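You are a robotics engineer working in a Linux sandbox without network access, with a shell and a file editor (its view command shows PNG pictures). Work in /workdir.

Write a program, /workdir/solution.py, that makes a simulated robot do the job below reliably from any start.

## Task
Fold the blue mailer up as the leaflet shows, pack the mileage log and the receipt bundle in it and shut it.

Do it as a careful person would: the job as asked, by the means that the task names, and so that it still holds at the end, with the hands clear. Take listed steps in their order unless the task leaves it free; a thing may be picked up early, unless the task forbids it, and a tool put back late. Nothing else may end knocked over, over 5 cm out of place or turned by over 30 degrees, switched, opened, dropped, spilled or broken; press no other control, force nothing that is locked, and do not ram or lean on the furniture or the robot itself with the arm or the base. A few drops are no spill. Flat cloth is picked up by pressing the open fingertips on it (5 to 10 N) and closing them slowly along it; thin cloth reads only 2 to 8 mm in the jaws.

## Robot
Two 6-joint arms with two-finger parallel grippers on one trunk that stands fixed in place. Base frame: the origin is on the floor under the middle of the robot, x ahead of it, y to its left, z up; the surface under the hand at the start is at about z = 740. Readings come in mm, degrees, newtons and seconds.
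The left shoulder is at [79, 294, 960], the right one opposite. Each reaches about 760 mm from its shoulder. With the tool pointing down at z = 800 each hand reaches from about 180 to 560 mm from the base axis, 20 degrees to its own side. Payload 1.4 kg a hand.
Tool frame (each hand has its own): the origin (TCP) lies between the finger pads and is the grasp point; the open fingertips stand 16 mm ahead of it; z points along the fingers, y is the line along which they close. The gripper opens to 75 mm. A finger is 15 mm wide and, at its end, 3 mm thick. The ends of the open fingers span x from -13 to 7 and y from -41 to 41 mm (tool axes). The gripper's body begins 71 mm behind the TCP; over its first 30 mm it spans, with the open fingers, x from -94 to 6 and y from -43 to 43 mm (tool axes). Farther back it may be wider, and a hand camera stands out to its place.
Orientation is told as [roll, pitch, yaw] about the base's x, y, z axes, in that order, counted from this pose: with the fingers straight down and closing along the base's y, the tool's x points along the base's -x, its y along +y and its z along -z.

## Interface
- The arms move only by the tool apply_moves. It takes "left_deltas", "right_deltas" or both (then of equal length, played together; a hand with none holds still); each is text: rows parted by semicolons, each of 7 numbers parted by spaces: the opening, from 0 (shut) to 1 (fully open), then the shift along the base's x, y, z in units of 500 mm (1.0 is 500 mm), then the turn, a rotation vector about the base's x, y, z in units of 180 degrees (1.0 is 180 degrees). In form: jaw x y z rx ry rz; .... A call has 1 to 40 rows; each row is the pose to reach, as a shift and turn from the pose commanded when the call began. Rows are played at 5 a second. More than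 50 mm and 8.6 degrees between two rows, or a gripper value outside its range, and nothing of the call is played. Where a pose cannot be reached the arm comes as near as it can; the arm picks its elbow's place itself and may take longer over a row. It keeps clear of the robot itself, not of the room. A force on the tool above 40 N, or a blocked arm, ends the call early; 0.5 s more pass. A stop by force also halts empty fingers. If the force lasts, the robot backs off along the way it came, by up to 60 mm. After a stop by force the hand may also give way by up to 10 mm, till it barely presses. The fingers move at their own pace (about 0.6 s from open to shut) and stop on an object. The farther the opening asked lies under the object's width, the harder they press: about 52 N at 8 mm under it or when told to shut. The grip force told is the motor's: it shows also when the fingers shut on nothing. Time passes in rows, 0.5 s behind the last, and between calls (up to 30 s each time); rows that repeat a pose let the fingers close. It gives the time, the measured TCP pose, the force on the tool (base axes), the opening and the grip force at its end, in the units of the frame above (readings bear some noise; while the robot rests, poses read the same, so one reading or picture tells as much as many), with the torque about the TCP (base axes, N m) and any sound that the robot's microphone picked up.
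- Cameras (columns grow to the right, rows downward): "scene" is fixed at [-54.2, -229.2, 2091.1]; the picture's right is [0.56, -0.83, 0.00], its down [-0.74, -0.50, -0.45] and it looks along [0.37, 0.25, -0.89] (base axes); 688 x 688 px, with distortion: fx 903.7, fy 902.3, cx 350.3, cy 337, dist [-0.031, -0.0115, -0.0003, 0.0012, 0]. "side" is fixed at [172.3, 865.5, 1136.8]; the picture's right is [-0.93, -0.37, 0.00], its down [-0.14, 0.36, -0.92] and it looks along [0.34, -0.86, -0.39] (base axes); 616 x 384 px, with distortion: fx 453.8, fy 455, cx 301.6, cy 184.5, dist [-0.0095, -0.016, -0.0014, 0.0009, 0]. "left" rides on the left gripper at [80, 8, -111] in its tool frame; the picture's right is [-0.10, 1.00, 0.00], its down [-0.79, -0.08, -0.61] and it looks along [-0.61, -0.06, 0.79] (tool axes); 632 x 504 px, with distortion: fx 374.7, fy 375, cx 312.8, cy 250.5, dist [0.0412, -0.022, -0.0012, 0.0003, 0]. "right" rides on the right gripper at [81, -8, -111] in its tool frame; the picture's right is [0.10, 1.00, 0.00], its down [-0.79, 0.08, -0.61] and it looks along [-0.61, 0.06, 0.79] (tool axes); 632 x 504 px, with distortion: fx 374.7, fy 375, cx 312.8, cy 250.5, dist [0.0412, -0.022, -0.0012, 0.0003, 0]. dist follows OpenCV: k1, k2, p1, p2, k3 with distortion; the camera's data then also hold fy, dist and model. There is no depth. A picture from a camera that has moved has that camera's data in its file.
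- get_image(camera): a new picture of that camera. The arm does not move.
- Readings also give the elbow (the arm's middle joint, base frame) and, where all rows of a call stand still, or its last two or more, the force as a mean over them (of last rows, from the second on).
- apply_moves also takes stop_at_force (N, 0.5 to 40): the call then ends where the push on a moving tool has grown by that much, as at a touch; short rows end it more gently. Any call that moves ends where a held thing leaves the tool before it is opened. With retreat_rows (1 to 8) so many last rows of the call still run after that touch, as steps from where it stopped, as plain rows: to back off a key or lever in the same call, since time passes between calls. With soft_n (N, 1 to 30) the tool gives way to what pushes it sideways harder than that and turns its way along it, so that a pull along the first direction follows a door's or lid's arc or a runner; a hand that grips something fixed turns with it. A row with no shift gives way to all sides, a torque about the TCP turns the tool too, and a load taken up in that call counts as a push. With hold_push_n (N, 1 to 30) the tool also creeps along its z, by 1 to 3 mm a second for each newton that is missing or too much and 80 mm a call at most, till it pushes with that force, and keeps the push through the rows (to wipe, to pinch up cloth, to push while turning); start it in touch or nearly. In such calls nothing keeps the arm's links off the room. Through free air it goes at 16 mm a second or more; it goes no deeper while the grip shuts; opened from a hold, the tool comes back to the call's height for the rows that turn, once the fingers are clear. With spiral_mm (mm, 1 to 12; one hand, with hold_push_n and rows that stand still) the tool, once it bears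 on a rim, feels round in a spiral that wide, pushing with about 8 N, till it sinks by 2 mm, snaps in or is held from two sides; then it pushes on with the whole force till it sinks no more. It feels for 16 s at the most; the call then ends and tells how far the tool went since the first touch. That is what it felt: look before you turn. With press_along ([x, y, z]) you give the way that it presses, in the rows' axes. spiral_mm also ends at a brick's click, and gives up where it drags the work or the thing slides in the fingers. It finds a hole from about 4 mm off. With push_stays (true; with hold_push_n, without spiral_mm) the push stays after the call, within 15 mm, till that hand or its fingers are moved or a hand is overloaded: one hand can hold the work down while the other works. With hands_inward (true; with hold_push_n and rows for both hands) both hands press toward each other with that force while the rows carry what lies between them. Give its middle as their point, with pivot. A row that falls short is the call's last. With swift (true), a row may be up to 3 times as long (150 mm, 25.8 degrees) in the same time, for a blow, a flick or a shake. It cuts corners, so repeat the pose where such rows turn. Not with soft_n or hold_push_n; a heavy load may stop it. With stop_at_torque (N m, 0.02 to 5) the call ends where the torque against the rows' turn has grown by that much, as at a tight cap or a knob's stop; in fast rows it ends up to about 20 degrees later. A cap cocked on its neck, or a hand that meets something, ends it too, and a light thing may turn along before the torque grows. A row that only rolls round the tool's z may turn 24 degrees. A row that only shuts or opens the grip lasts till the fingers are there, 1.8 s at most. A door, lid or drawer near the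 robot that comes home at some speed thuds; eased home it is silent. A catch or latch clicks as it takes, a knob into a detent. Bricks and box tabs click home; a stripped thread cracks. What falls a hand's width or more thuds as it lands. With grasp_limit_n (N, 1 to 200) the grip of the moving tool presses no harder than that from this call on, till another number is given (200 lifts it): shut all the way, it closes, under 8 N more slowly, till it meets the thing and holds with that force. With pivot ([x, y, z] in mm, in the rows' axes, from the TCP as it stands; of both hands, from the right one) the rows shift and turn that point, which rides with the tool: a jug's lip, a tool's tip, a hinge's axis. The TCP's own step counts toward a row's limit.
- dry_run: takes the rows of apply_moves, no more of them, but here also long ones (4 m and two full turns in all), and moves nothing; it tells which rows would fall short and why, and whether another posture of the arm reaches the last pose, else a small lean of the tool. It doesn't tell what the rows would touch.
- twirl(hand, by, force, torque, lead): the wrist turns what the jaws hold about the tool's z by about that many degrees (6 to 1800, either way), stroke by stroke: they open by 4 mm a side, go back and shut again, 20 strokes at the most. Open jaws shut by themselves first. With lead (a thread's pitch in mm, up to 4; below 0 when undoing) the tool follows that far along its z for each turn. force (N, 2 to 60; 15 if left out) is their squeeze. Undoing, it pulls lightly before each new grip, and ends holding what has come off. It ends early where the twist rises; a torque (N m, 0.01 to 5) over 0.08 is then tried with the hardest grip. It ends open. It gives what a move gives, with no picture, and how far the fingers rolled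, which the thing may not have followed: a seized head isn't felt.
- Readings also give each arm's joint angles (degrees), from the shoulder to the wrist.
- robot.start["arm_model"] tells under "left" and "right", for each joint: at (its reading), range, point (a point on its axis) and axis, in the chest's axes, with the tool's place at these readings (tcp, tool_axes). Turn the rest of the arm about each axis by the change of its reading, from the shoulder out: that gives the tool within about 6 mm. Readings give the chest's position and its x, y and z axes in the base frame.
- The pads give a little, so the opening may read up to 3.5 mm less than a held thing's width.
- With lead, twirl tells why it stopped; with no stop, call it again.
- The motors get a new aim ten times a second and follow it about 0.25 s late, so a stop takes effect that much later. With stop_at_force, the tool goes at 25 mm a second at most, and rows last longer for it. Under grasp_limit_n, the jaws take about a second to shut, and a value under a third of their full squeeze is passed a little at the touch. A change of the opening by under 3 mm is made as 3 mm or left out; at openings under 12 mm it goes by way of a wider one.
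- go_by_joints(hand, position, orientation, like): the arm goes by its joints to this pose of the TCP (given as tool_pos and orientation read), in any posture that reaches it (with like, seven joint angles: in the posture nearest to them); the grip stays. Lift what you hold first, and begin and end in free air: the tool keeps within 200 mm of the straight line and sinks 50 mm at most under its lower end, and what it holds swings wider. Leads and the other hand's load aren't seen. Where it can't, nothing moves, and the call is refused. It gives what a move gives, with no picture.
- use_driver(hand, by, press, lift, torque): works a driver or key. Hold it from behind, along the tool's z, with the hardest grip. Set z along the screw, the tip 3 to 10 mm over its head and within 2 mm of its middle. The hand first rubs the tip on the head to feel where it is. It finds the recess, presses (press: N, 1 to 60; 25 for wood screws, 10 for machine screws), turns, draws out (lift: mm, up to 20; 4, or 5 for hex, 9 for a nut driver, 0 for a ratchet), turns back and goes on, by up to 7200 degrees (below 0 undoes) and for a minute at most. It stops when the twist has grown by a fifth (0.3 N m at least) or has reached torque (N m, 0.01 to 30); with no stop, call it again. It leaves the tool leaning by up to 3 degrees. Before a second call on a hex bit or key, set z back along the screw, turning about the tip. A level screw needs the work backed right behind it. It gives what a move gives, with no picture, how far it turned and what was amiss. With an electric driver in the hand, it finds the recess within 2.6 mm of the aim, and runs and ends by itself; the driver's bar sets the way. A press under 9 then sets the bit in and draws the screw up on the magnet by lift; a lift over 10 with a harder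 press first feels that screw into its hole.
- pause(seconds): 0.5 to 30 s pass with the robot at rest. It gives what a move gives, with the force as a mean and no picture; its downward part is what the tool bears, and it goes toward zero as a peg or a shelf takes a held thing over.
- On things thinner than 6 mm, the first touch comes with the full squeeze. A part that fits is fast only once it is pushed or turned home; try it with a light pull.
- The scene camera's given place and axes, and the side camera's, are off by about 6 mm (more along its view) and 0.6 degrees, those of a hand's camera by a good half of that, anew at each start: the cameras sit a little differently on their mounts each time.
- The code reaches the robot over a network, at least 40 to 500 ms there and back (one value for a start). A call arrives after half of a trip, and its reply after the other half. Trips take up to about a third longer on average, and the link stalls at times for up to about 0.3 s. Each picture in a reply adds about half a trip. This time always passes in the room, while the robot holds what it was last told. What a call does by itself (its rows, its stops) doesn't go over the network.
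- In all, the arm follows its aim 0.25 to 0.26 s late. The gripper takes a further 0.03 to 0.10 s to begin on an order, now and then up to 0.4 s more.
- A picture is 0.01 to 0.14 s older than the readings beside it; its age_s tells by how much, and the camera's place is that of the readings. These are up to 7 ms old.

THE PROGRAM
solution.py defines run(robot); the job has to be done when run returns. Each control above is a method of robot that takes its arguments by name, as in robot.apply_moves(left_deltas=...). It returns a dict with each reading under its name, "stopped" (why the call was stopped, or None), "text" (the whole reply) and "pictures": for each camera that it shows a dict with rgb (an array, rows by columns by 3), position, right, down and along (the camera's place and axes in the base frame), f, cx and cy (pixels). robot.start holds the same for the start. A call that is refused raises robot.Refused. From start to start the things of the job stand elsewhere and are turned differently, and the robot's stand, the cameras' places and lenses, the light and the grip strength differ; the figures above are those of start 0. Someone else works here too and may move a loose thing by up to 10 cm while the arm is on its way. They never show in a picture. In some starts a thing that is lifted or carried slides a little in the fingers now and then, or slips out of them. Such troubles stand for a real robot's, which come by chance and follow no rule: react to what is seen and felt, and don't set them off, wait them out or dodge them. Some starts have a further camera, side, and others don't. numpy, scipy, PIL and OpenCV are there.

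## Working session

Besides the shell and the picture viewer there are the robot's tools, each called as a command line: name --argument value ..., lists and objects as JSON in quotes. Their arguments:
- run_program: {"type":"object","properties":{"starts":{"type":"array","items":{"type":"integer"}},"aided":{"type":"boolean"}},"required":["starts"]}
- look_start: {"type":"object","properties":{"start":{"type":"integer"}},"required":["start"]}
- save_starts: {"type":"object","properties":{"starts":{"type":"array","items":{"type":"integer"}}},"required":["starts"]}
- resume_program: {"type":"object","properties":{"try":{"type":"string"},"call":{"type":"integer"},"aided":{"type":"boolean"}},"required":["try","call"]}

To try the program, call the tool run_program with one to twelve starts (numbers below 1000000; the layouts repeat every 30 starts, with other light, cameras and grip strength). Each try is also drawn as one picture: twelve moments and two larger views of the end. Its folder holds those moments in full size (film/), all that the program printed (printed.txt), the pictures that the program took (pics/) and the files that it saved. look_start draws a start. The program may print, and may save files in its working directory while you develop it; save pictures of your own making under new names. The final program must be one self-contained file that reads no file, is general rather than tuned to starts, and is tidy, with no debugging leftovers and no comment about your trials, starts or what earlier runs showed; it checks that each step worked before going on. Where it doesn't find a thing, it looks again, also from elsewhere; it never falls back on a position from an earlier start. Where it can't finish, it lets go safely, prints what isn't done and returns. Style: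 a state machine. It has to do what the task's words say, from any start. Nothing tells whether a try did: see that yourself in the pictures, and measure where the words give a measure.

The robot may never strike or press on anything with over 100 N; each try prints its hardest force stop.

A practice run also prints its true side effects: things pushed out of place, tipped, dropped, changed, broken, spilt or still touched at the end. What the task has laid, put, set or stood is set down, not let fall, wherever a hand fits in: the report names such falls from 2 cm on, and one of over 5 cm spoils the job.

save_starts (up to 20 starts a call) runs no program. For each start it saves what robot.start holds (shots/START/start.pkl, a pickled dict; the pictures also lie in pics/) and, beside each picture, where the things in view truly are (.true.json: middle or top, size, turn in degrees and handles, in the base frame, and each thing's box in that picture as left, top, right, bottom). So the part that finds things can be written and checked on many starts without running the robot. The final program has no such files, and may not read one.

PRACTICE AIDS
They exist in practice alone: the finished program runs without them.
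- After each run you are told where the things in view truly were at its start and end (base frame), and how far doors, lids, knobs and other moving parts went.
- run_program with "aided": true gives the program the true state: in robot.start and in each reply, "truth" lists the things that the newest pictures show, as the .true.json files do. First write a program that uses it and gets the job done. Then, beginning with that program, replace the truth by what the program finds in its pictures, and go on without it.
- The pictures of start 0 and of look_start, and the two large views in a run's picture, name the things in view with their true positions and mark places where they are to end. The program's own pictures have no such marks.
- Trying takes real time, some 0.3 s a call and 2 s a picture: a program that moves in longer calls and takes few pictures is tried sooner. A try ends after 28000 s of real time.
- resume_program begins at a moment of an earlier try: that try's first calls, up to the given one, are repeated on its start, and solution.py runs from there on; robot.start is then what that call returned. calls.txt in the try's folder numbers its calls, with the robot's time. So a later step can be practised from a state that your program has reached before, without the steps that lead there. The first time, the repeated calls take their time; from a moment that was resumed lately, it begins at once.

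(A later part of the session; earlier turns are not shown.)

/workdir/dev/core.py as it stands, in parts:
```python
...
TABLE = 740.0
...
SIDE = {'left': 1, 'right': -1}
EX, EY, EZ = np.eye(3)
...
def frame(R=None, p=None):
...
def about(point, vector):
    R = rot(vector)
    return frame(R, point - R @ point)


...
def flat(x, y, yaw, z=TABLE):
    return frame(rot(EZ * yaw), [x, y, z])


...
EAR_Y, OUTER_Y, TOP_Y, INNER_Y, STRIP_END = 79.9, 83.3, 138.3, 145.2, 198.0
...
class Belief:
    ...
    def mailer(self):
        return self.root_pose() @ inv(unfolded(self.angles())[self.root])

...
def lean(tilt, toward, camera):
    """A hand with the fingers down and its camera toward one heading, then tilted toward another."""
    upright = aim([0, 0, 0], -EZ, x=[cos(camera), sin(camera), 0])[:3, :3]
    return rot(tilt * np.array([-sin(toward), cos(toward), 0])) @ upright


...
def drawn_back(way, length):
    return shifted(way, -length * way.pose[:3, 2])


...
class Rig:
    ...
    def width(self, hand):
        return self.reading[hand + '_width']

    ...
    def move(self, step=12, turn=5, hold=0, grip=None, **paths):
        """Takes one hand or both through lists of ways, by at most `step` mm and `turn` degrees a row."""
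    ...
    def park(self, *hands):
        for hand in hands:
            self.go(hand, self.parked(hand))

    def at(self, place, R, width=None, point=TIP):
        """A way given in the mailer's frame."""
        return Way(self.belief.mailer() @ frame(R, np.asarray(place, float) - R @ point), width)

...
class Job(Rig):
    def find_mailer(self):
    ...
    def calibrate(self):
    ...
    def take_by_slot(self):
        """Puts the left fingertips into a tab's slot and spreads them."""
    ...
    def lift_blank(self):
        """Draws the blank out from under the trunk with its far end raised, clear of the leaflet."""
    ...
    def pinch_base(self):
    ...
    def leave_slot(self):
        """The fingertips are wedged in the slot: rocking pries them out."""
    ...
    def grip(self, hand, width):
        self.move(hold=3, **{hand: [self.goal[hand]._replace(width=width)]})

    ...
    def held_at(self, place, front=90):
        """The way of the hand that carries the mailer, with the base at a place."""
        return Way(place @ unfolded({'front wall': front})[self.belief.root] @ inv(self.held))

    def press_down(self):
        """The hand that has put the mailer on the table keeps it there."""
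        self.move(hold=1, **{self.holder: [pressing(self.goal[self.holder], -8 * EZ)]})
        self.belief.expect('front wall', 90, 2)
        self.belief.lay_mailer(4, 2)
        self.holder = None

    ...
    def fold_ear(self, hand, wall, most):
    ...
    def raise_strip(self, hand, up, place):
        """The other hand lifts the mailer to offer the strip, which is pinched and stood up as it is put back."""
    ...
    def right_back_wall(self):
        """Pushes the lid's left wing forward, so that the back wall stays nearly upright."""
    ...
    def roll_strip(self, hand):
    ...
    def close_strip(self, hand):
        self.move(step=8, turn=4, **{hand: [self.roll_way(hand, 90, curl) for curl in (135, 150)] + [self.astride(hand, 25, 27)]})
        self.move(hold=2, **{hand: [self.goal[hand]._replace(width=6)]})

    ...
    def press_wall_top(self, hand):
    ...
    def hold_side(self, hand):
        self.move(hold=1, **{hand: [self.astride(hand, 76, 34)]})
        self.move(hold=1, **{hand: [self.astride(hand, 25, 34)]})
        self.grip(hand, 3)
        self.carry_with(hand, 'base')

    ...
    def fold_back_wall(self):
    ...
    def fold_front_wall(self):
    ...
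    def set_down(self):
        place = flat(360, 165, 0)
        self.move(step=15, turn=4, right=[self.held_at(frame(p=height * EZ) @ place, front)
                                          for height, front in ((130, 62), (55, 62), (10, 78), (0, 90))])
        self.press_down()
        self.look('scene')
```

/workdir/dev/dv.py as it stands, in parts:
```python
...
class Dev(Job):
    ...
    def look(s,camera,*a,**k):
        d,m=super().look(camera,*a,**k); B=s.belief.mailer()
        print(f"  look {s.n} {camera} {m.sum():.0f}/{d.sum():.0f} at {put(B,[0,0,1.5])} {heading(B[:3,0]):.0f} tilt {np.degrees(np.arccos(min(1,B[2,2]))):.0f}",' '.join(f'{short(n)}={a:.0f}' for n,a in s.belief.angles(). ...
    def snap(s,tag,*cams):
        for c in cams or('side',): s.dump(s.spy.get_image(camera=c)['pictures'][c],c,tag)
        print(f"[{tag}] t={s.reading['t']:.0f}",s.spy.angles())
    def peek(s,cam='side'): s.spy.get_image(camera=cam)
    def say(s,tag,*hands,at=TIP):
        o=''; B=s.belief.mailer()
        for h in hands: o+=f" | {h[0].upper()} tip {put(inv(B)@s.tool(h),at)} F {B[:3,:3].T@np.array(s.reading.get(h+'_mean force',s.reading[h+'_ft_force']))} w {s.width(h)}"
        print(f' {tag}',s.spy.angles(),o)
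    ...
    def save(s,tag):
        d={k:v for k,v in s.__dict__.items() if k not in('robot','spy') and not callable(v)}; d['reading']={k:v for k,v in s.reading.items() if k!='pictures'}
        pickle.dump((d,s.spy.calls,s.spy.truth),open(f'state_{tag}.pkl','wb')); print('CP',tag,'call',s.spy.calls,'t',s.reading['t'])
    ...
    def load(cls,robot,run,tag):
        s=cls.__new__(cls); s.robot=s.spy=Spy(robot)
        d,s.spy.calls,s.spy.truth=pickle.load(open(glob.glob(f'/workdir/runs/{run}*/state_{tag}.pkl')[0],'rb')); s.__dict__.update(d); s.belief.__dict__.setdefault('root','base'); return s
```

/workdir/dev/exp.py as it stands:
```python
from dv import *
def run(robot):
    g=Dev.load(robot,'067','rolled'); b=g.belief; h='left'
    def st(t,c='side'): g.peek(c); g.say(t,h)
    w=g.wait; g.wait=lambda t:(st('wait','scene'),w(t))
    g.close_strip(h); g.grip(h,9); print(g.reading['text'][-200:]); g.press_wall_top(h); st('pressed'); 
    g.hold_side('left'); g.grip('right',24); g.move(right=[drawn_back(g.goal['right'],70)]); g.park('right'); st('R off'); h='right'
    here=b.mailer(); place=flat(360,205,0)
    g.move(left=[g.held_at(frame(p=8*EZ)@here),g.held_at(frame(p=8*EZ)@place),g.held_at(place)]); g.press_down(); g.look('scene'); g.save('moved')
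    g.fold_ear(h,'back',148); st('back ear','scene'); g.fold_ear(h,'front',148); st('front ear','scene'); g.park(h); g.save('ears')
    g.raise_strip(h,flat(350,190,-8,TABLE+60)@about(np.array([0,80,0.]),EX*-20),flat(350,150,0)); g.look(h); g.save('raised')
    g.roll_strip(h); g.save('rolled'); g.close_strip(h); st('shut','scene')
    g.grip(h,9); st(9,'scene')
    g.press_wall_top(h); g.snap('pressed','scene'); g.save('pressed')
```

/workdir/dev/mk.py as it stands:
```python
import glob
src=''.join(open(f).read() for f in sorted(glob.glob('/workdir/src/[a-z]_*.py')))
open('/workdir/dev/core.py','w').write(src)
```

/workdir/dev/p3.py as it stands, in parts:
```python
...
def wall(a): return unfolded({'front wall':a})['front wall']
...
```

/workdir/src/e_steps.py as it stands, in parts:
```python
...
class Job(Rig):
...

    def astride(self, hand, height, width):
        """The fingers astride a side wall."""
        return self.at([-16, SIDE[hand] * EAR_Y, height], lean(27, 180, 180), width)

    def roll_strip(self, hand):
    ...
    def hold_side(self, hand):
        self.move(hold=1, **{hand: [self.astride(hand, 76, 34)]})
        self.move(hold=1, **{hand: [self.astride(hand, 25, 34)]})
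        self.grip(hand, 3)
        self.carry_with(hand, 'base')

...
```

```bash
cd /workdir; python3 - <<'E'
import re
p='src/e_steps.py'; s=open(p).read()
s=s.replace('''    def astride(self, hand, height, width):
        """The fingers astride a side wall."""
        return self.at([-16, SIDE[hand] * EAR_Y, height], lean(27, 180, 180), width)
''','''    def astride(self, hand, height, width, tilt=27):
        """The fingers astride a side wall."""
        return self.at([-16 - 0.6 * (27 - tilt), SIDE[hand] * EAR_Y, height], lean(tilt, 180, 180), width)
''')
s=s.replace('''        self.move(hold=1, **{hand: [self.astride(hand, 76, 34)]})
        self.move(hold=1, **{hand: [self.astride(hand, 25, 34)]})
''','''        self.move(hold=1, **{hand: [self.astride(hand, 76, 34, 19)]})
        self.move(hold=1, **{hand: [self.astride(hand, 25, 34, 19)]})
''')
open(p,'w').write(s)
E
cd dev; python3 mk.py; VERB=hold_side python3 fake.py 27 | cut -c1-200
```

```text
joint angles: [54.0, 43.8, 0.0, 94.0, 17.2, 73.3, -29.8]
right_elbow: [179.1, -136.0, 1150.0]
chest position: [-0.0, -0.0, 960.0]
chest axes: [[1.0, 0.0, 0.0001], [0.0, 1.0, 0.0], [-0.0001, 0.0, 1.0]]
pressed t=295  L [-24.  78.  74.] q[ 11   4 137  20  94  38]:   R [-46.1 -44.6  21.7] q[ 54  47  95  21  74 -29]: fw=-3f gap 30
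     hold_side l [ 12   4 137  20  95  34] : tf=6b
     hold_side l [ 13   4 136  19  95  26] : tf=0b
     hold_side l [ 14   4 136  19  96  18] : tf=2f
     hold_side l [ 15   4 136  19  96  14] : tf=3f
     hold_side l [ 15   4 136  19  96  14] : tf=3f
     hold_side l [ 15   6 137  16  96  14] : tf=2f
     hold_side l [ 15  10 138  10  96  14] : l=3b tf=1f llw=6b
     hold_side l [ 15  14 140   5  96  14] : l=1f llw=3f
     hold_side l [ 15  14 140   5  96  14] : l=1f llw=3f
     hold_side l [ 15  14 140   5  96  14] : l=1f lfe=-0f llw=2f low=-3f lwt=-2f liw=-4f
     hold_side l [ 15  14 140   5  96  14] : l=1f lfe=-0f llw=2f low=-3f lwt=-2f liw=-4f
     hold_side l [ 15  14 140   5  96  14] : l=1f lfe=-0f llw=2f low=-3f lwt=-2f liw=-4f
R off t=310  L [-20.8  79.9  25. ] q[ 15  14 140   5  96  14]: l=1f lfe=-0f llw=2f low=-3f lwt=-2f liw=-3f gap 465
wait t=329  L [-20.8  79.9  25. ] q[  5  14 143   6  92   4]: l=1f lfe=-0f llw=2f low=-3f lwt=-2f liw=-3f  R [ 27.8 -55.3  25.8] q[ 55  47  98 -13  87 -56]:  gap 40
back ear t=4  L [-20.8  79.9  25. ] q[  5  14 143   6  92   4]: l=1f lfe=-0f llw=2f low=-3f lwt=-2f liw=-3f  R [ 16.7 -90.6  76. ] q[ 52  34 114 -15  79 -67]:  gap 73
wait t=12  L [-20.8  79.9  25. ] q[  5  14 143   6  92   4]: l=1f lfe=-0f llw=2f low=-3f lwt=-2f liw=-3f  R [-23.4 -57.8  25.5] q[ 50  49  91   8  55 -33]:  gap 53
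front ear t=15  L [-20.8  79.9  25. ] q[  5  14 143   6  92   4]: l=1f lfe=-0f llw=2f low=-3f lwt=-2f liw=-3f  R [-16.3 -90.8  75.5] q[ 47  38  95  16  62 -34]:  gap 83
wait t=61  L [-20.8  79.9  25. ] q[ 17  14 143   7  96  16]: l=1f lfe=-0f llw=2f low=-3f lwt=-2f liw=-3f  R [-16.  -64.9  42.7] q[ 57  45  86  36 111  57]: rfe=4f gap 55
shut t=64  L [-20.8  79.9  25. ] q[ 17  14 143   7  96  16]: l=1f lfe=-0f llw=2f low=-3f lwt=-2f liw=-3f  R [-16.  -79.9  25. ] q[ 57  45  89  32 112  56]: rfe=0f gap 71
9 t=65  L [-20.8  79.9  25. ] q[ 17  14 143   7  96  16]: l=1f lfe=-0f llw=2f low=-3f lwt=-2f liw=-3f  R [-16.  -79.9  25. ] q[ 57  45  89  32 112  56]: rfe=2f gap 71
pressed t=76  L [-20.8  79.9  25. ] q[ 17  14 143   7  96  16]: l=1f lfe=-0f llw=2f low=-3f lwt=-2f liw=-3f  R [-24. -78.  74.] q[ 53  40  84  47 103  82]:  gap 56
cpu 0.6
```

resume_program --try "067_start27" --call 114 --aided true

```text
start 27: the program ran to its end; ended at 287 s after 3 calls; force stops 0; side effects: records box front is still touched; records box left inner is still touched; picture: runs/068_start27/film.png
truly, at the start (base frame, mm): blue mailer middle [377.0, 93.0, 741.0], turned -98.0 degrees; mileage log middle [536.0, -284.0, 752.0], turned -127.0 degrees; blue mailer inside top [381.0, 93.0, 743.0], turned -98.0 degrees; receipt bundle middle [461.0, -219.0, 752.0], turned -136.0 degrees; blue mailer front wall middle [304.0, 103.0, 741.0], turned to 0.0 degrees (shut 90.0, open 0.0); blue mailer right front ear middle [292.0, 4.0, 741.0], turned to -0.0 degrees (shut 90.0, open 0.0); blue mailer right outer wall middle [362.0, -17.0, 741.0], turned to -0.0 degrees (shut 90.0, open 0.0); blue mailer left front ear middle [319.0, 202.0, 741.0], turned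 to -0.0 degrees (shut 90.0, open 0.0); blue mailer back wall middle [451.0, 83.0, 741.0], turned to -0.0 degrees (shut 90.0, open 0.0); blue mailer left outer wall middle [392.0, 203.0, 741.0], turned to -0.0 degrees (shut 90.0, open 0.0); blue mailer right wall top middle [358.0, -47.0, 741.0], turned to -0.0 degrees (shut 90.0, open 0.0); blue mailer right back ear middle [436.0, -15.0, 741.0], turned to 0.0 degrees (shut 90.0, open 0.0); blue mailer left wall top middle [396.0, 234.0, 741.0], turned to -0.0 degrees (shut 90.0, open 0.0); blue mailer right inner wall middle [354.0, -77.0, 741.0], turned to -0.0 degrees (shut 90.0, open 0.0); blue mailer left back ear middle [462.0, 183.0, 741.0], turned to 0.0 degrees (shut 90.0, open 0.0); blue mailer left inner wall middle [400.0, 264.0, 741.0], turned to -0.0 degrees (shut 90.0, open 0.0)
truly, at the end (base frame, mm): blue mailer middle [370.0, 145.0, 742.0], turned -93.0 degrees; mileage log middle [536.0, -284.0, 752.0], turned -127.0 degrees; blue mailer inside top [374.0, 145.0, 744.0], turned -93.0 degrees; receipt bundle middle [461.0, -219.0, 752.0], turned -136.0 degrees; blue mailer left inner wall middle [378.0, 275.0, 775.0], turned to 4.9 degrees (shut 90.0, open 0.0); blue mailer left front ear middle [329.0, 247.0, 769.0], turned to -0.9 degrees (shut 90.0, open 0.0); blue mailer left wall top middle [378.0, 282.0, 746.0], turned to 99.3 degrees (shut 90.0, open 0.0); blue mailer front wall middle [324.0, 147.0, 770.0], turned to 90.3 degrees (shut 90.0, open 0.0); blue mailer left outer wall middle [376.0, 256.0, 742.0], turned to -0.7 degrees (shut 90.0, open 0.0); blue mailer right front ear middle [318.0, 48.0, 768.0], turned to -1.4 degrees (shut 90.0, open 0.0); blue mailer left back ear middle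 [416.0, 237.0, 771.0], turned to 39.8 degrees (shut 90.0, open 0.0); blue mailer right outer wall middle [364.0, 34.0, 742.0], turned to 0.9 degrees (shut 90.0, open 0.0); blue mailer left lid wing middle [443.0, 232.0, 840.0], turned to 13.8 degrees (shut 90.0, open 0.0); blue mailer back wall middle [423.0, 142.0, 769.0], turned to 75.9 degrees (shut 90.0, open 0.0); blue mailer right wall top middle [362.0, 3.0, 743.0], turned to 1.3 degrees (shut 90.0, open 0.0); blue mailer right back ear middle [422.0, 42.0, 765.0], turned to -15.3 degrees (shut 90.0, open 0.0)
truly, parts that move: blue mailer front wall turns from 90 (shut) to 0 (open) degrees: 0 at the start, -0.8 to 118.1 on the way, 90.3 at the end; blue mailer right front ear turns from 90 (shut) to 0 (open) degrees: -0 at the start, -2.1 to -0 on the way, -1.4 at the end; blue mailer right outer wall turns from 90 (shut) to 0 (open) degrees: -0 at the start, -0.4 to 3.7 on the way, 0.9 at the end; blue mailer left front ear turns from 90 (shut) to 0 (open) degrees: -0 at the start, -4 to -0 on the way, -0.9 at the end; blue mailer back wall turns from 90 (shut) to 0 (open) degrees: -0 at the start, -0.3 to 149.5 on the way, 75.9 at the end; blue mailer left outer wall turns from 90 (shut) to 0 (open) degrees: -0 at the start, -11.6 to 9.5 on the way, -0.7 at the end; blue mailer right wall top turns from 90 (shut) to 0 (open) degrees: -0 at the start, -0 to 6.5 on the way, 1.3 at the end; blue mailer right back ear turns from 90 (shut) to 0 (open) degrees: 0 at the start, -38.4 to 0 on the way, -15.3 at the end
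```

```bash
cd /workdir; ./lg; echo; W=260 ./lg 067; grep CP runs/067*/log.txt; ls runs/068*/ runs/067*/; tail -5 runs/067*/calls.txt | cut -c1-200
```

```text
/workdir/runs/068_start27
   >> 286.4 ['stopped in row 3 (left hand): the held thing left the tool; the commanded pose is now the measured one']
, len(part) - 2)):] for hand, part in rows.items()}, grip)
           ~~~~~~~~~^^^^^^^^^^^^^^^^^^^^^^^^^^^^^^^^^^^^^^^^^^^^^^^^^^^^^^^^^^^^^^^^^^^^^^^^^^^^^^^^^^^^^^^^^^^^^^^^^^
  File "/workdir/dev/core.py", line 727, in play
    self.reading = self.robot.apply_moves(**call)
                   ~~~~~~~~~~~~~~~~~~~~~~^^^^^^^^
  File "/workdir/dev/dv.py", line 20, in call
    s.calls+=1; return s.take(f(**k))
                              ~^^^^^
           ~~~~~~~~~~~~^^
Refused: row 1 steps farther than a row can; nothing moved


/workdir/runs/067_start27
  look 16 scene 273/276 at [ 399.1   17.7 1146.1] 85 tilt 63  | TRUE box [405.0, 17.0, 1147.0] 86 tilt 63 
  look 17 left 52/62 at [ 401.1   18.2 1147.4] 85 tilt 63  | TRUE box [405.0, 17.0, 1148.0] 86 tilt 63 
 wait box [413.0, 13.0, 1156.0] 86 tilt 62 bw=153 lbe=-57 rbe=-57  | L tip [13.8 19.9  7.8] F [ 3.5 -0.2  1. ] w 17.8
 back box [409.0, 14.0, 1154.0] 86 tilt 63 bw=88 lbe=-35 rbe=-35  | L tip [116.7  14.9 -13.3] F [ 0.6 -1.  -0.2] w 62.6
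  look 18 scene 286/286 at [425.1  36.2 971.4] 44 tilt 44 bw=81 lbe=-35 rbe=-28 | TRUE box [431.0, 34.0, 972.0] 25 tilt 43 bw=81 lbe=-35 rbe=-35
 wait box [438.0, -22.0, 1030.0] 40 tilt 86 fw=117 bw=63 lbe=-35 low=2 rbe=-35  | L tip [-12.5 133.   -0.5] F [-5.7 -1.  -1.1] w 2.4
 front box [450.0, 17.0, 1012.0] 33 tilt 43 fw=60 bw=77 lbe=-35 rbe=-35  | L tip [ -74.2  306.2 -321.1] F [ 0.2  0.2 -0.4] w 30.5
  look 19 scene 126/131 at [359.2 166.5 741.5] 1 tilt 0 fw=91 bw=78 lbe=-35 rbe=-28 | TRUE box [367.0, 165.0, 741.0] 0 tilt 0 fw=89 bw=78 lbe=-27 rbe=-33
  look 20 left 74/75 at [359.5 165.4 741.5] 1 tilt 0 fw=89 bw=78 lbe=-26 rbe=-33 | TRUE box [367.0, 165.0, 741.0] 0 tilt 0 fw=89 bw=78 lbe=-27 rbe=-33
 wait box [367.0, 165.0, 742.0] 0 tilt 0 fw=89 bw=77 l=-1 lbe=159 llw=-1  | L tip [35.5 54.  31.5] F [-2.7  0.4  1.7] w 0.0
 back ear box [367.0, 165.0, 742.0] 0 tilt 0 fw=89 bw=77 l=-1 lbe=93 llw=-1  | L tip [20.1 87.5 79.6] F [ 0.1 -1.6 -4.5] w 0.0
  look 21 left 178/187 at [359.7 165.6 741.5] 1 tilt 0 fw=89 bw=78 lbe=93 rbe=-33 | TRUE box [368.0, 165.0, 741.0] 0 tilt 0 fw=90 bw=77 lbe=93 rbe=-33
 wait box [368.0, 165.0, 741.0] 0 tilt 0 fw=89 bw=77 lfe=156 lbe=93 llw=-1 rbe=-33  | L tip [-33.1  55.5  26.2] F [ 0.4  2.7 -0.3] w 0.0
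 front ear box [368.0, 165.0, 741.0] 0 tilt 0 fw=90 bw=77 lfe=92 lbe=93 llw=-1 rbe=-33  | L tip [-17.1  87.9  73.9] F [-0.2 -0.4 -1.7] w 0.0
  look 22 scene 193/195 at [357.7  57.9 845.4] 11 tilt 19 fw=51 bw=78 lfe=91 lbe=93 rbe=-32 | TRUE box [364.0, 57.0, 846.0] 12 tilt 20 fw=52 bw=77 l=-1 lfe=92 lbe=93 rbe=-32
  look 23 left 101/110 at [358.1  57.9 846.4] 11 tilt 20 fw=51 bw=77 lfe=90 lbe=92 rbe=-32 | TRUE box [364.0, 57.0, 846.0] 12 tilt 20 fw=52 bw=77 lfe=92 rbe=-32
  look 24 left 124/135 at [358.  157.  741.5] 0 tilt 0 fw=89 bw=77 lfe=90 lbe=93 low=44 rbe=-32 | TRUE box [365.0, 156.0, 741.0] -1 tilt 0 fw=89 bw=77 lfe=92 lbe=93 llw=-1 low=43 lwt=1 liw=1 rbe=-32
 nudged box [365.0, 156.0, 741.0] -1 tilt 0 fw=89 bw=88 l=1 lfe=92 lwt=1 liw=1 rbe=-32  | L tip [ 32.4 139.4 148.8] F [ 0.4 -0.1 -0.8] w 0.0
 wait box [365.0, 156.0, 741.0] -1 tilt 0 fw=89 bw=88 l=1 lfe=92 lbe=93 low=90 lwt=99 liw=20  | L tip [-21.3  64.5  41.5] F [-1.   1.4  2.7] w 40.8
 rolled box [365.0, 156.0, 741.0] -1 tilt 0 fw=89 bw=88 l=1 lfe=92 lbe=91 low=90 lwt=99 liw=20  | L tip [-21.2  64.5  41.5] F [-1.   1.   2.3] w 40.8
 shut box [366.0, 155.0, 741.0] -1 tilt 0 fw=89 bw=88 lfe=89 lbe=89 low=90 lwt=71 liw=109 rbe=-32  | L tip [-14.3  80.   26.6] F [-0.9  0.5  1.7] w 8.6
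 9 box [366.0, 155.0, 741.0] -1 tilt 0 fw=89 bw=88 lfe=89 lbe=89 low=90 lwt=80 liw=99 rbe=-32  | L tip [-14.4  80.   26.6] F [-0.3  0.5  0.9] w 13.0
 12 box [366.0, 155.0, 741.0] -1 tilt 0 fw=89 bw=88 lfe=89 lbe=89 low=90 lwt=81 liw=98 rbe=-32  | L tip [-14.3  80.6  26.5] F [-0.4  0.3  0.6] w 11.9
 16 box [366.0, 155.0, 741.0] -1 tilt 0 fw=89 bw=88 lfe=89 lbe=89 low=90 lwt=81 liw=98 rbe=-32  | L tip [-14.4  80.8  26.3] F [-0.3  0.2  0.4] w 15.9
[pressed] t=299 box [366.0, 155.0, 742.0] -1 tilt 0 fw=89 bw=89 l=1 lfe=89 lbe=89 low=90 lwt=95 liw=84
CP back call 58 t 127.5
CP down call 78 t 182.1
CP ears call 93 t 230.3
CP raised call 105 t 255.2
CP nudged call 109 t 264.7
CP rolled call 114 t 281.6
CP pressed call 128 t 299.3
runs/067_start27/:
calls.txt
film
film.png
log.txt
pics
printed.txt
snap_016_scene.pkl
snap_017_left.pkl
snap_018_scene.pkl
snap_019_scene.pkl
snap_020_left.pkl
snap_021_left.pkl
snap_022_scene.pkl
snap_023_left.pkl
snap_024_left.pkl
snap_025_side.pkl
solution.py
state_back.pkl
state_down.pkl
state_ears.pkl
state_nudged.pkl
state_pressed.pkl
state_raised.pkl
state_rolled.pkl

runs/068_start27/:
calls.txt
film
film.png
log.txt
pics
printed.txt
solution.py
124 292.2 s apply_moves
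125 295.5 s apply_moves
126 297.9 s apply_moves
127 299.3 s apply_moves
128 299.6 s get_image
```

View /workdir/runs/068_start27/film.png

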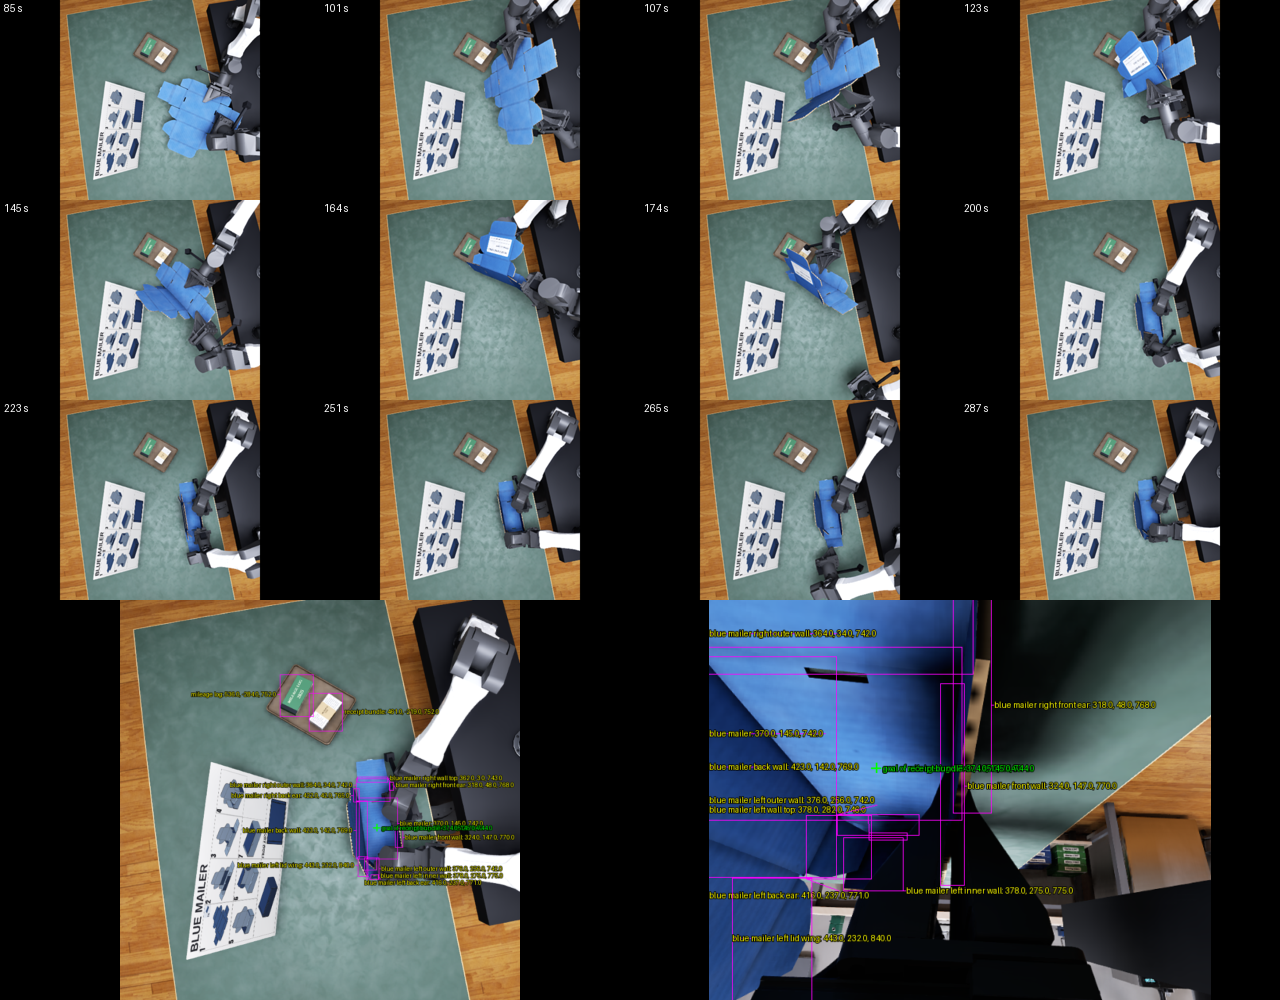

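```bash
cd /workdir; cat > dev/exp.py <<'E'
from dv import *
def run(robot):
    g=Dev(robot); b=g.belief; h='left'
    def st(t,c='side'): g.peek(c); g.say(t,h)
    g.find_mailer(); g.calibrate(); g.take_by_slot(); g.lift_blank(); g.pinch_base(); g.leave_slot(); g.save('slot')
    g.fold_back_wall(); st('back','scene'); g.fold_front_wall(); st('front','scene'); g.set_down(); g.save('down')
    g.fold_ear(h,'back',150); g.fold_ear(h,'front',148); g.park(h); st('ears','scene')
    g.raise_strip(h,flat(360,60,12,TABLE+90)@about(np.array([0,-48,0.]),EX*20),flat(360,160,0)); g.look(h); g.right_back_wall(); st('nudged')
    g.roll_strip(h); g.close_strip(h); g.grip(h,9); st(9); g.press_wall_top(h); st('pressed'); g.save('left')
    w=g.wait; g.wait=lambda t:(st('wait','scene'),w(t))
    g.hold_side('left'); g.grip('right',24); g.move(right=[drawn_back(g.goal['right'],70)]); g.park('right'); st('R off'); h='right'
    here=b.mailer(); place=flat(360,205,0)
    g.move(left=[g.held_at(frame(p=8*EZ)@here),g.held_at(frame(p=8*EZ)@place),g.held_at(place)]); g.press_down(); g.look('scene'); g.save('moved')
    g.fold_ear(h,'back',148); st('back ear','scene'); g.fold_ear(h,'front',148); st('front ear','scene'); g.park(h); g.save('ears')
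    g.raise_strip(h,flat(350,190,-8,TABLE+60)@about(np.array([0,80,0.]),EX*-20),flat(350,150,0)); g.look(h); g.save('raised')
    g.roll_strip(h); g.save('rolled'); g.close_strip(h); st('shut','scene')
    g.grip(h,9); st(9,'scene')
    g.press_wall_top(h); g.snap('pressed','scene'); g.save('pressed')
E
cd dev; python3 fake.py 27 | grep -v '^  ' | cut -c1-100 | uniq
```

```text
back t=112  L [114.9  20.   -8.9] q[ -3 -17 129 -45  11  -6]:   R [-26.   -0.    1.5] q[ 21  -3 121 
front t=151  R [-54.  -48.   15.6] q[ 19   7 143 -50  32 -52]: fw=-2f rfe=4f gap 402
ears t=195  R [-46.5 -48.   17.5] q[ 55  47  96  20  75 -31]: fw=-2f rfe=4f gap 106
nudged t=231  L [ 30.6 140.3 152. ] q[-20  34  89  71  47 -21]:   R [-46.5 -48.   17.5] q[ 55  46  9
TRUNK roll_strip left
9 t=247  L [-16.   79.9  25. ] q[ 14  11 147  -5  96  13]: lfe=2f  R [-46.5 -48.   17.5] q[ 55  46  
pressed t=255  L [-24.  78.  74.] q[  9   5 136  22  93  37]:   R [-46.5 -48.   17.5] q[ 55  46  97 
R off t=270  L [-20.8  79.9  25. ] q[ 13  14 140   7  94  12]: l=2f lfe=-0f llw=1f low=-3f lwt=-2f l
wait t=289  L [-20.8  79.9  25. ] q[  3  14 143   8  91   3]: l=2f lfe=-0f llw=1f low=-3f lwt=-2f li
back ear t=293  L [-20.8  79.9  25. ] q[  3  14 143   8  91   3]: l=2f lfe=-0f llw=1f low=-3f lwt=-2
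wait t=301  L [-20.8  79.9  25. ] q[  3  14 143   8  91   3]: l=2f lfe=-0f llw=1f low=-3f lwt=-2f li
front ear t=305  L [-20.8  79.9  25. ] q[  3  14 143   8  91   3]: l=2f lfe=-0f llw=1f low=-3f lwt=-
TRUNK roll_strip right
wait t=349  L [-20.8  79.9  25. ] q[ 16  14 143   9  95  15]: l=2f lfe=-0f llw=1f low=-3f lwt=-2f li
shut t=351  L [-20.8  79.9  25. ] q[ 16  14 143   9  95  15]: l=2f lfe=-0f llw=1f low=-3f lwt=-2f li
9 t=353  L [-20.8  79.9  25. ] q[ 16  14 143   9  95  15]: l=2f lfe=-0f llw=1f low=-3f lwt=-2f liw=-
pressed t=363  L [-20.8  79.9  25. ] q[ 16  14 143   9  95  15]: l=2f lfe=-0f llw=1f low=-3f lwt=-2f
cpu 2.1
```

run_program --starts '[27]' --aided true

```text
start 27: the program ran to its end; ended at 422 s after 162 calls; force stops 0; side effects: records box right inner is still touched; records box left side is still touched; records box left inner is still touched; picture: runs/069_start27/film.png
truly, at the start (base frame, mm): blue mailer middle [377.0, 93.0, 741.0], turned -98.0 degrees; mileage log middle [536.0, -284.0, 752.0], turned -127.0 degrees; blue mailer inside top [381.0, 93.0, 743.0], turned -98.0 degrees; receipt bundle middle [461.0, -219.0, 752.0], turned -136.0 degrees; blue mailer front wall middle [304.0, 103.0, 741.0], turned to 0.0 degrees (shut 90.0, open 0.0); blue mailer right front ear middle [292.0, 4.0, 741.0], turned to -0.0 degrees (shut 90.0, open 0.0); blue mailer right outer wall middle [362.0, -17.0, 741.0], turned to -0.0 degrees (shut 90.0, open 0.0); blue mailer left front ear middle [319.0, 202.0, 741.0], turned to -0.0 degrees (shut 90.0, open 0.0); blue mailer back wall middle [451.0, 83.0, 741.0], turned to -0.0 degrees (shut 90.0, open 0.0); blue mailer left outer wall middle [392.0, 203.0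, 741.0], turned to -0.0 degrees (shut 90.0, open 0.0); blue mailer right wall top middle [358.0, -47.0, 741.0], turned to -0.0 degrees (shut 90.0, open 0.0); blue mailer right back ear middle [436.0, -15.0, 741.0], turned to 0.0 degrees (shut 90.0, open 0.0); blue mailer left wall top middle [396.0, 234.0, 741.0], turned to -0.0 degrees (shut 90.0, open 0.0); blue mailer right inner wall middle [354.0, -77.0, 741.0], turned to -0.0 degrees (shut 90.0, open 0.0); blue mailer left back ear middle [462.0, 183.0, 741.0], turned to 0.0 degrees (shut 90.0, open 0.0); blue mailer left inner wall middle [400.0, 264.0, 741.0], turned to -0.0 degrees (shut 90.0, open 0.0)
truly, at the end (base frame, mm): blue mailer middle [359.0, 152.0, 742.0], turned -92.0 degrees; mileage log middle [536.0, -284.0, 752.0], turned -127.0 degrees; blue mailer inside top [363.0, 152.0, 743.0], turned -92.0 degrees; receipt bundle middle [461.0, -219.0, 752.0], turned -136.0 degrees; blue mailer left front ear middle [330.0, 233.0, 771.0], turned to 89.4 degrees (shut 90.0, open 0.0); blue mailer left inner wall middle [362.0, 229.0, 772.0], turned to 109.1 degrees (shut 90.0, open 0.0); blue mailer left outer wall middle [362.0, 235.0, 769.0], turned to 89.9 degrees (shut 90.0, open 0.0); blue mailer left wall top middle [362.0, 232.0, 798.0], turned to 71.0 degrees (shut 90.0, open 0.0); blue mailer right inner wall middle [357.0, 59.0, 800.0], turned to 65.2 degrees (shut 90.0, open 0.0); blue mailer right front ear middle [325.0, 72.0, 771.0], turned to 88.7 degrees (shut 90.0, open 0.0); blue mailer left back ear middle [390.0, 231.0, 768.0], turned to 89.4 degrees (shut 90.0, open 0.0); blue mailer right wall top middle [356.0, 34.0, 788.0], turned to 45.3 degrees (shut 90.0, open 0.0); blue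 mailer right outer wall middle [356.0, 51.0, 763.0], turned to 50.4 degrees (shut 90.0, open 0.0); blue mailer right back ear middle [385.0, 71.0, 769.0], turned to 89.3 degrees (shut 90.0, open 0.0); blue mailer front wall middle [308.0, 153.0, 768.0], turned to 79.0 degrees (shut 90.0, open 0.0); blue mailer right lid wing middle [409.0, 59.0, 841.0], turned to -1.2 degrees (shut 90.0, open 0.0)
truly, parts that move: blue mailer front wall turns from 90 (shut) to 0 (open) degrees: 0 at the start, -1.7 to 117.4 on the way, 79 at the end; blue mailer right front ear turns from 90 (shut) to 0 (open) degrees: -0 at the start, -0 to 153.4 on the way, 88.7 at the end; blue mailer right outer wall turns from 90 (shut) to 0 (open) degrees: -0 at the start, -0.3 to 90.4 on the way, 50.4 at the end; blue mailer left front ear turns from 90 (shut) to 0 (open) degrees: -0 at the start, -0 to 155.5 on the way, 89.4 at the end; blue mailer back wall turns from 90 (shut) to 0 (open) degrees: -0 at the start, -0.5 to 153.8 on the way, 87 at the end; blue mailer left outer wall turns from 90 (shut) to 0 (open) degrees: -0 at the start, -1.7 to 90.5 on the way, 89.9 at the end; blue mailer right wall top turns from 90 (shut) to 0 (open) degrees: -0 at the start, -4.4 to 76.2 on the way, 45.3 at the end; blue mailer right back ear turns from 90 (shut) to 0 (open) degrees: 0 at the start, -59.3 to 159.7 on the way, 89.3 at the end
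```

```bash
cd /workdir; W=240 ./lg;  grep CP runs/069*/log.txt
```

```text
/workdir/runs/069_start27
  look 8 left 98/98 at [369.9  94.  741.5] -7 tilt 0  | TRUE box [377.0, 93.0, 741.0] -8 tilt 0 
  look 9 left 81/83 at [345.4 116.  948. ] 55 tilt 5  | TRUE box [350.0, 114.0, 946.0] 54 tilt 5 
  look 10 scene 273/275 at [ 397.2   18.  1148.1] 87 tilt 63  | TRUE box [402.0, 18.0, 1150.0] 93 tilt 63 fw=-2
  look 11 left 54/68 at [ 399.4   18.9 1149.4] 87 tilt 63  | TRUE box [402.0, 18.0, 1150.0] 93 tilt 63 fw=-2
 back box [405.0, 15.0, 1155.0] 93 tilt 62 bw=89 lbe=-36 rbe=-36  | L tip [116.6  14.6 -13. ] F [-1.5  0.6  0.8] w 61.8
  look 12 scene 285/286 at [424.7  36.1 970.4] 44 tilt 43 bw=82 lbe=-36 rbe=-28 | TRUE box [428.0, 35.0, 971.0] 26 tilt 43 bw=82 lbe=-36 rbe=-36
 front box [449.0, 16.0, 1011.0] 33 tilt 43 fw=60 bw=78 lbe=-36 low=-2 rbe=-36  | L tip [ -74.4  307.9 -319.9] F [ 1.  -0.2 -0.2] w 30.2
  look 13 scene 119/128 at [359.  165.9 741.5] 1 tilt 0 fw=91 bw=78 lbe=-36 rbe=-28 | TRUE box [365.0, 165.0, 741.0] 0 tilt 0 fw=89 bw=79 lbe=-28 rbe=-33
  look 14 left 56/71 at [358.7 165.6 741.5] 1 tilt 0 fw=91 bw=78 lbe=-32 rbe=-28 | TRUE box [365.0, 165.0, 741.0] 0 tilt 0 fw=89 bw=79 lbe=-28 lwt=1 rbe=-33
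  look 15 left 174/186 at [359.3 165.8 741.5] 1 tilt 0 fw=90 bw=76 lbe=92 rbe=-28 | TRUE box [366.0, 165.0, 741.0] 0 tilt 0 fw=89 bw=77 lbe=92 lwt=1 rbe=-33
 ears box [366.0, 165.0, 741.0] 0 tilt 0 fw=90 bw=77 l=-1 lfe=91 lbe=92 rbe=-33  | L tip [-85.3 263.6 190.8] F [ 1.   0.4 -0.7] w 0.0
  look 16 scene 200/212 at [358.4  55.1 845.5] 11 tilt 19 fw=51 bw=76 lfe=90 lbe=92 rbe=-31 | TRUE box [363.0, 55.0, 847.0] 12 tilt 20 fw=52 bw=77 l=-1 lfe=91 lbe=92 rbe=-33
  look 17 left 102/110 at [358.8  55.3 847.5] 11 tilt 20 fw=52 bw=76 lfe=89 lbe=91 rbe=-31 | TRUE box [363.0, 55.0, 847.0] 12 tilt 20 fw=52 bw=77 lfe=91 lwt=1 rbe=-33
  look 18 left 128/138 at [357.6 156.2 741.5] -0 tilt 0 fw=88 bw=76 lfe=89 lbe=92 low=43 rbe=-31 | TRUE box [364.0, 156.0, 741.0] -1 tilt 0 fw=88 bw=77 lfe=91 lbe=92 llw=-1 low=43 lwt=1 liw=1 rbe=-33
 nudged box [364.0, 156.0, 741.0] -1 tilt 0 fw=88 bw=89 lfe=91 lwt=1 liw=1 rbe=-33  | L tip [ 31.4 139.6 150.3] F [-0.1  1.1 -1. ] w 0.0
 9 box [364.0, 155.0, 741.0] -1 tilt 0 fw=88 bw=88 lfe=90 lbe=90 low=90 lwt=69 liw=111 rbe=-33  | L tip [-14.4  80.4  26.2] F [-1.2  0.1  1.9] w 8.9
 pressed box [364.0, 155.0, 741.0] -1 tilt 0 fw=88 bw=88 lfe=89 lbe=89 low=90 lwt=70 liw=106  | L tip [-23.1  77.6  71.5] F [-0.2  0.4 -2.4] w 0.0
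 R off box [364.0, 155.0, 742.0] -1 tilt 0 fw=84 bw=88 lfe=90 lbe=90 low=90 lwt=69 liw=111 rbe=-33  | L tip [-20.2  80.4  25.6] F [0.9 0.2 1. ] w 8.6
  look 19 scene 101/101 at [357.5 204.  741.5] -0 tilt 0 fw=86 bw=89 lfe=90 lbe=90 low=90 lwt=90 liw=90 rbe=-31 | TRUE box [366.0, 203.0, 741.0] -1 tilt 0 fw=83 bw=88 lfe=90 lbe=90 low=90 lwt=69 liw=111 rbe=-33
  look 20 right 98/100 at [358.6 204.2 741.5] -1 tilt 0 fw=85 bw=89 lfe=90 lbe=90 low=90 lwt=90 liw=90 rbe=-31 | TRUE box [366.0, 203.0, 741.0] -1 tilt 0 fw=82 bw=88 lfe=90 lbe=90 low=90 lwt=69 liw=111 rbe=-33
 wait box [366.0, 203.0, 741.0] -1 tilt 0 fw=82 bw=88 lfe=90 lbe=90 low=90 lwt=69 liw=111 rbe=160 rlw=-1  | R tip [ 36.3 -51.4  35. ] F [-0.1 -0.7 -0.4] w 0.0
 back ear box [366.0, 203.0, 741.0] -1 tilt 0 fw=82 lfe=90 lbe=90 low=90 lwt=69 liw=111 rbe=94 rlw=-1  | R tip [ 15.7 -92.5  71.8] F [-0.7 -0.1 -0.8] w 0.0
  look 21 right 53/65 at [358.5 204.3 741.5] -1 tilt 0 fw=85 bw=89 lfe=90 lbe=90 low=90 lwt=90 liw=90 rbe=95 | TRUE box [366.0, 203.0, 741.0] -1 tilt 0 fw=82 bw=87 lfe=90 lbe=90 low=90 lwt=69 liw=111
 wait box [368.0, 203.0, 741.0] 1 tilt 0 fw=81 lfe=90 lbe=90 low=90 lwt=69 liw=111 rfe=153 rbe=94 rlw=-1  | R tip [-32.7 -56.1  29.5] F [ 0.6 -2.  -0. ] w 0.0
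 front ear box [368.0, 203.0, 741.0] 0 tilt 0 fw=79 lfe=90 lbe=90 low=90 lwt=69 liw=111 rfe=89 rbe=94 rlw=-1  | R tip [-21.4 -91.1  72.5] F [-0.3  0.5 -0.7] w 0.0
  look 22 scene 123/173 at [353.3 194.8 832.4] -6 tilt 19 fw=84 bw=89 lfe=90 lbe=90 low=90 lwt=90 liw=90 rfe=87 rbe=94 | TRUE box [360.0, 193.0, 826.0] -8 tilt 19 fw=79 bw=87 lfe=90 lbe=90 low=90 lwt=68 liw=112 rfe=89 rbe=94
  look 23 right 15/82 at [353.5 195.5 834.5] -6 tilt 18 fw=84 bw=89 lfe=90 lbe=90 low=90 lwt=90 liw=90 rfe=88 rbe=94 | TRUE box [360.0, 193.0, 826.0] -8 tilt 19 fw=78 bw=87 lfe=90 lbe=90 low=90 lwt=68 liw=112
  look 24 right 102/133 at [351.9 150.5 741.5] -1 tilt 0 fw=79 bw=89 lfe=90 lbe=90 low=90 lwt=90 liw=90 rfe=88 rbe=95 row=42 | TRUE box [358.0, 151.0, 743.0] -2 tilt 1 fw=78 bw=87 lfe=89 lbe=90 low=90 lwt=69 liw=111 rfe=89 rlw=-1 riw=1
 wait box [359.0, 151.0, 741.0] -2 tilt 0 fw=79 lfe=89 lbe=89 low=90 lwt=69 liw=111 rfe=90 rbe=94 rlw=-1 row=90 rwt=75 riw=45  | R tip [-17.1 -62.9  44.3] F [-1.1 -0.9  2.7] w 40.5
 shut box [359.0, 151.0, 741.0] -2 tilt 0 fw=79 lfe=89 lbe=89 low=90 lwt=70 liw=110 rfe=90 rbe=90 rlw=-1 row=90 rwt=68 riw=112  | R tip [-14.3 -77.6  31.1] F [0.3 0.9 2.3] w 8.6
 9 box [359.0, 152.0, 742.0] -2 tilt 0 fw=79 lfe=89 lbe=89 low=90 lwt=70 liw=110 rfe=90 rbe=90 rlw=-1 row=90 rwt=69 riw=111  | R tip [-14.  -77.   29.8] F [0.2 0.3 1.8] w 8.9
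[pressed] t=422 box [359.0, 152.0, 742.0] -2 tilt 0 fw=79 lfe=89 lbe=89 low=90 lwt=71 liw=109 rfe=89 rbe=89 rlw=-1 row=50 rwt=45 riw=65
CP slot call 31 t 84.0
CP down call 70 t 178.3
CP left call 110 t 290.4
CP moved call 120 t 312.7
CP ears call 136 t 362.3
CP raised call 148 t 386.9
CP rolled call 152 t 406.6
CP pressed call 162 t 421.5
```

```bash
cd /workdir; cat > dev/exp.py <<'E'
from dv import *
def run(robot):
    g=Dev.load(robot,'069','left'); b=g.belief; h='left'
    def st(t,c='side'):
        g.peek(c); T=g.spy.truth; print(t,'w',g.width(h),'F',g.reading[h+'_gripper_force'],[T[h+n]['now'] for n in(' outer wall',' wall top',' inner wall',' front ear',' back ear')],T['front wall']['now'],T['back wall']['now'])
    st('start')
    g.move(hold=1,left=[g.astride(h,76,34)]); g.move(hold=1,left=[g.astride(h,22,34)]); st('astride')
    for w in(12.4,11.8,11.2,10.6,10,9.4):
        g.move(hold=1,left=[g.goal[h]._replace(width=w+3.5)]); st('  open')
        g.move(hold=5,left=[g.goal[h]._replace(width=w)]); st(w)
    g.grip(h,16); st('open'); g.press_wall_top(h); st('pressed'); g.snap('end','side','left')
    g.save('left')
E

```

```text
(no output)
```

resume_program --try "069_start27" --call 110 --aided true

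```text
start 27: the program ran to its end; ended at 324 s after 37 calls; force stops 0; side effects: records box front is still touched; picture: runs/070_start27/film.png
truly, at the start (base frame, mm): blue mailer middle [377.0, 93.0, 741.0], turned -98.0 degrees; mileage log middle [536.0, -284.0, 752.0], turned -127.0 degrees; blue mailer inside top [381.0, 93.0, 743.0], turned -98.0 degrees; receipt bundle middle [461.0, -219.0, 752.0], turned -136.0 degrees; blue mailer front wall middle [304.0, 103.0, 741.0], turned to 0.0 degrees (shut 90.0, open 0.0); blue mailer right front ear middle [292.0, 4.0, 741.0], turned to -0.0 degrees (shut 90.0, open 0.0); blue mailer right outer wall middle [362.0, -17.0, 741.0], turned to -0.0 degrees (shut 90.0, open 0.0); blue mailer left front ear middle [319.0, 202.0, 741.0], turned to -0.0 degrees (shut 90.0, open 0.0); blue mailer back wall middle [451.0, 83.0, 741.0], turned to -0.0 degrees (shut 90.0, open 0.0); blue mailer left outer wall middle [392.0, 203.0, 741.0], turned to -0.0 degrees (shut 90.0, open 0.0); blue mailer right wall top middle [358.0, -47.0, 741.0], turned to -0.0 degrees (shut 90.0, open 0.0); blue mailer right back ear middle [436.0, -15.0, 741.0], turned to 0.0 degrees (shut 90.0, open 0.0); blue mailer left wall top middle [396.0, 234.0, 741.0], turned to -0.0 degrees (shut 90.0, open 0.0); blue mailer right inner wall middle [354.0, -77.0, 741.0], turned to -0.0 degrees (shut 90.0, open 0.0); blue mailer left back ear middle [462.0, 183.0, 741.0], turned to 0.0 degrees (shut 90.0, open 0.0); blue mailer left inner wall middle [400.0, 264.0, 741.0], turned to -0.0 degrees (shut 90.0, open 0.0)
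truly, at the end (base frame, mm): blue mailer middle [364.0, 155.0, 742.0], turned -91.0 degrees; mileage log middle [536.0, -284.0, 752.0], turned -127.0 degrees; blue mailer inside top [368.0, 155.0, 743.0], turned -91.0 degrees; receipt bundle middle [461.0, -219.0, 752.0], turned -136.0 degrees; blue mailer left wall top middle [366.0, 235.0, 796.0], turned to 95.0 degrees (shut 90.0, open 0.0); blue mailer front wall middle [317.0, 156.0, 769.0], turned to 88.4 degrees (shut 90.0, open 0.0); blue mailer right front ear middle [315.0, 56.0, 767.0], turned to 0.0 degrees (shut 90.0, open 0.0); blue mailer left front ear middle [339.0, 236.0, 768.0], turned to 89.4 degrees (shut 90.0, open 0.0); blue mailer left inner wall middle [366.0, 232.0, 769.0], turned to 84.6 degrees (shut 90.0, open 0.0); blue mailer left outer wall middle [366.0, 239.0, 769.0], turned to 89.5 degrees (shut 90.0, open 0.0); blue mailer left lid wing middle [414.0, 246.0, 841.0], turned to 0.7 degrees (shut 90.0, open 0.0); blue mailer left back ear middle [393.0, 235.0, 768.0], turned to 89.4 degrees (shut 90.0, open 0.0); blue mailer right outer wall middle [362.0, 44.0, 742.0], turned to 0.9 degrees (shut 90.0, open 0.0); blue mailer back wall middle [411.0, 154.0, 769.0], turned to 88.6 degrees (shut 90.0, open 0.0); blue mailer right wall top middle [361.0, 13.0, 742.0], turned to -0.0 degrees (shut 90.0, open 0.0); blue mailer lid middle [412.0, 154.0, 841.0], turned to 0.9 degrees (shut 90.0, open 0.0)
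truly, parts that move: blue mailer front wall turns from 90 (shut) to 0 (open) degrees: 0 at the start, -1.7 to 117.4 on the way, 88.4 at the end; blue mailer right front ear turns from 90 (shut) to 0 (open) degrees: -0 at the start, -0 to -0 on the way, 0 at the end; blue mailer right outer wall turns from 90 (shut) to 0 (open) degrees: -0 at the start, -0.3 to 0.9 on the way, 0.9 at the end; blue mailer left front ear turns from 90 (shut) to 0 (open) degrees: -0 at the start, -0 to 155.5 on the way, 89.4 at the end; blue mailer back wall turns from 90 (shut) to 0 (open) degrees: -0 at the start, -0.5 to 153.8 on the way, 88.6 at the end; blue mailer left outer wall turns from 90 (shut) to 0 (open) degrees: -0 at the start, -1.7 to 90.5 on the way, 89.5 at the end; blue mailer right wall top turns from 90 (shut) to 0 (open) degrees: -0 at the start, -0 to -0 on the way, -0 at the end; blue mailer right back ear turns from 90 (shut) to 0 (open) degrees: 0 at the start, -59.3 to 0 on the way, -32.9 at the end
```

```bash
cd /workdir; W=240 ./lg
```

```text
/workdir/runs/070_start27
start w 0.0 F 41.6 [89.6, 70.4, 106.0, 89.4, 89.4] 88.3 88.4
astride w 34.0 F 0.0 [89.6, 70.3, 105.7, 89.4, 89.4] 88.3 88.4
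  open w 15.9 F 0.0 [89.6, 70.2, 105.6, 89.4, 89.4] 88.3 88.4
12.4 w 12.2 F 1.5 [89.6, 70.6, 105.3, 89.4, 89.4] 88.4 88.4
  open w 15.1 F 0.1 [89.5, 70.4, 105.4, 89.4, 89.4] 88.3 88.4
11.8 w 12.4 F 0.1 [89.6, 76.8, 102.2, 89.4, 89.4] 88.3 88.3
  open w 15.4 F 0.0 [89.6, 77.5, 101.6, 89.4, 89.4] 88.3 88.3
11.2 w 11.3 F 0.0 [89.6, 78.2, 100.9, 89.4, 89.4] 88.3 88.3
  open w 14.3 F 0.0 [89.6, 78.5, 100.6, 89.4, 89.4] 88.3 88.3
10.6 w 10.5 F 0.7 [89.6, 78.9, 100.4, 89.4, 89.4] 88.3 88.3
  open w 13.5 F 0.0 [89.6, 79.0, 100.1, 89.4, 89.4] 88.3 88.3
   >> 310.6 ['heard: click']
10 w 9.7 F 1.7 [90.0, 80.3, 99.7, 89.7, 89.7] 88.4 88.6
  open w 12.7 F 0.1 [89.5, 80.3, 98.8, 89.4, 89.4] 88.4 88.6
9.4 w 8.6 F 48.5 [90.3, 81.2, 99.2, 89.7, 89.7] 88.4 88.6
open w 15.7 F 0.1 [89.5, 81.0, 98.1, 89.4, 89.4] 88.4 88.6
pressed w 0.0 F 41.6 [89.5, 95.0, 84.6, 89.4, 89.4] 88.4 88.6
[end] t=324 box [364.0, 155.0, 742.0] -1 tilt 0 fw=88 bw=89 lfe=89 lbe=89 low=90 lwt=95 liw=85
```

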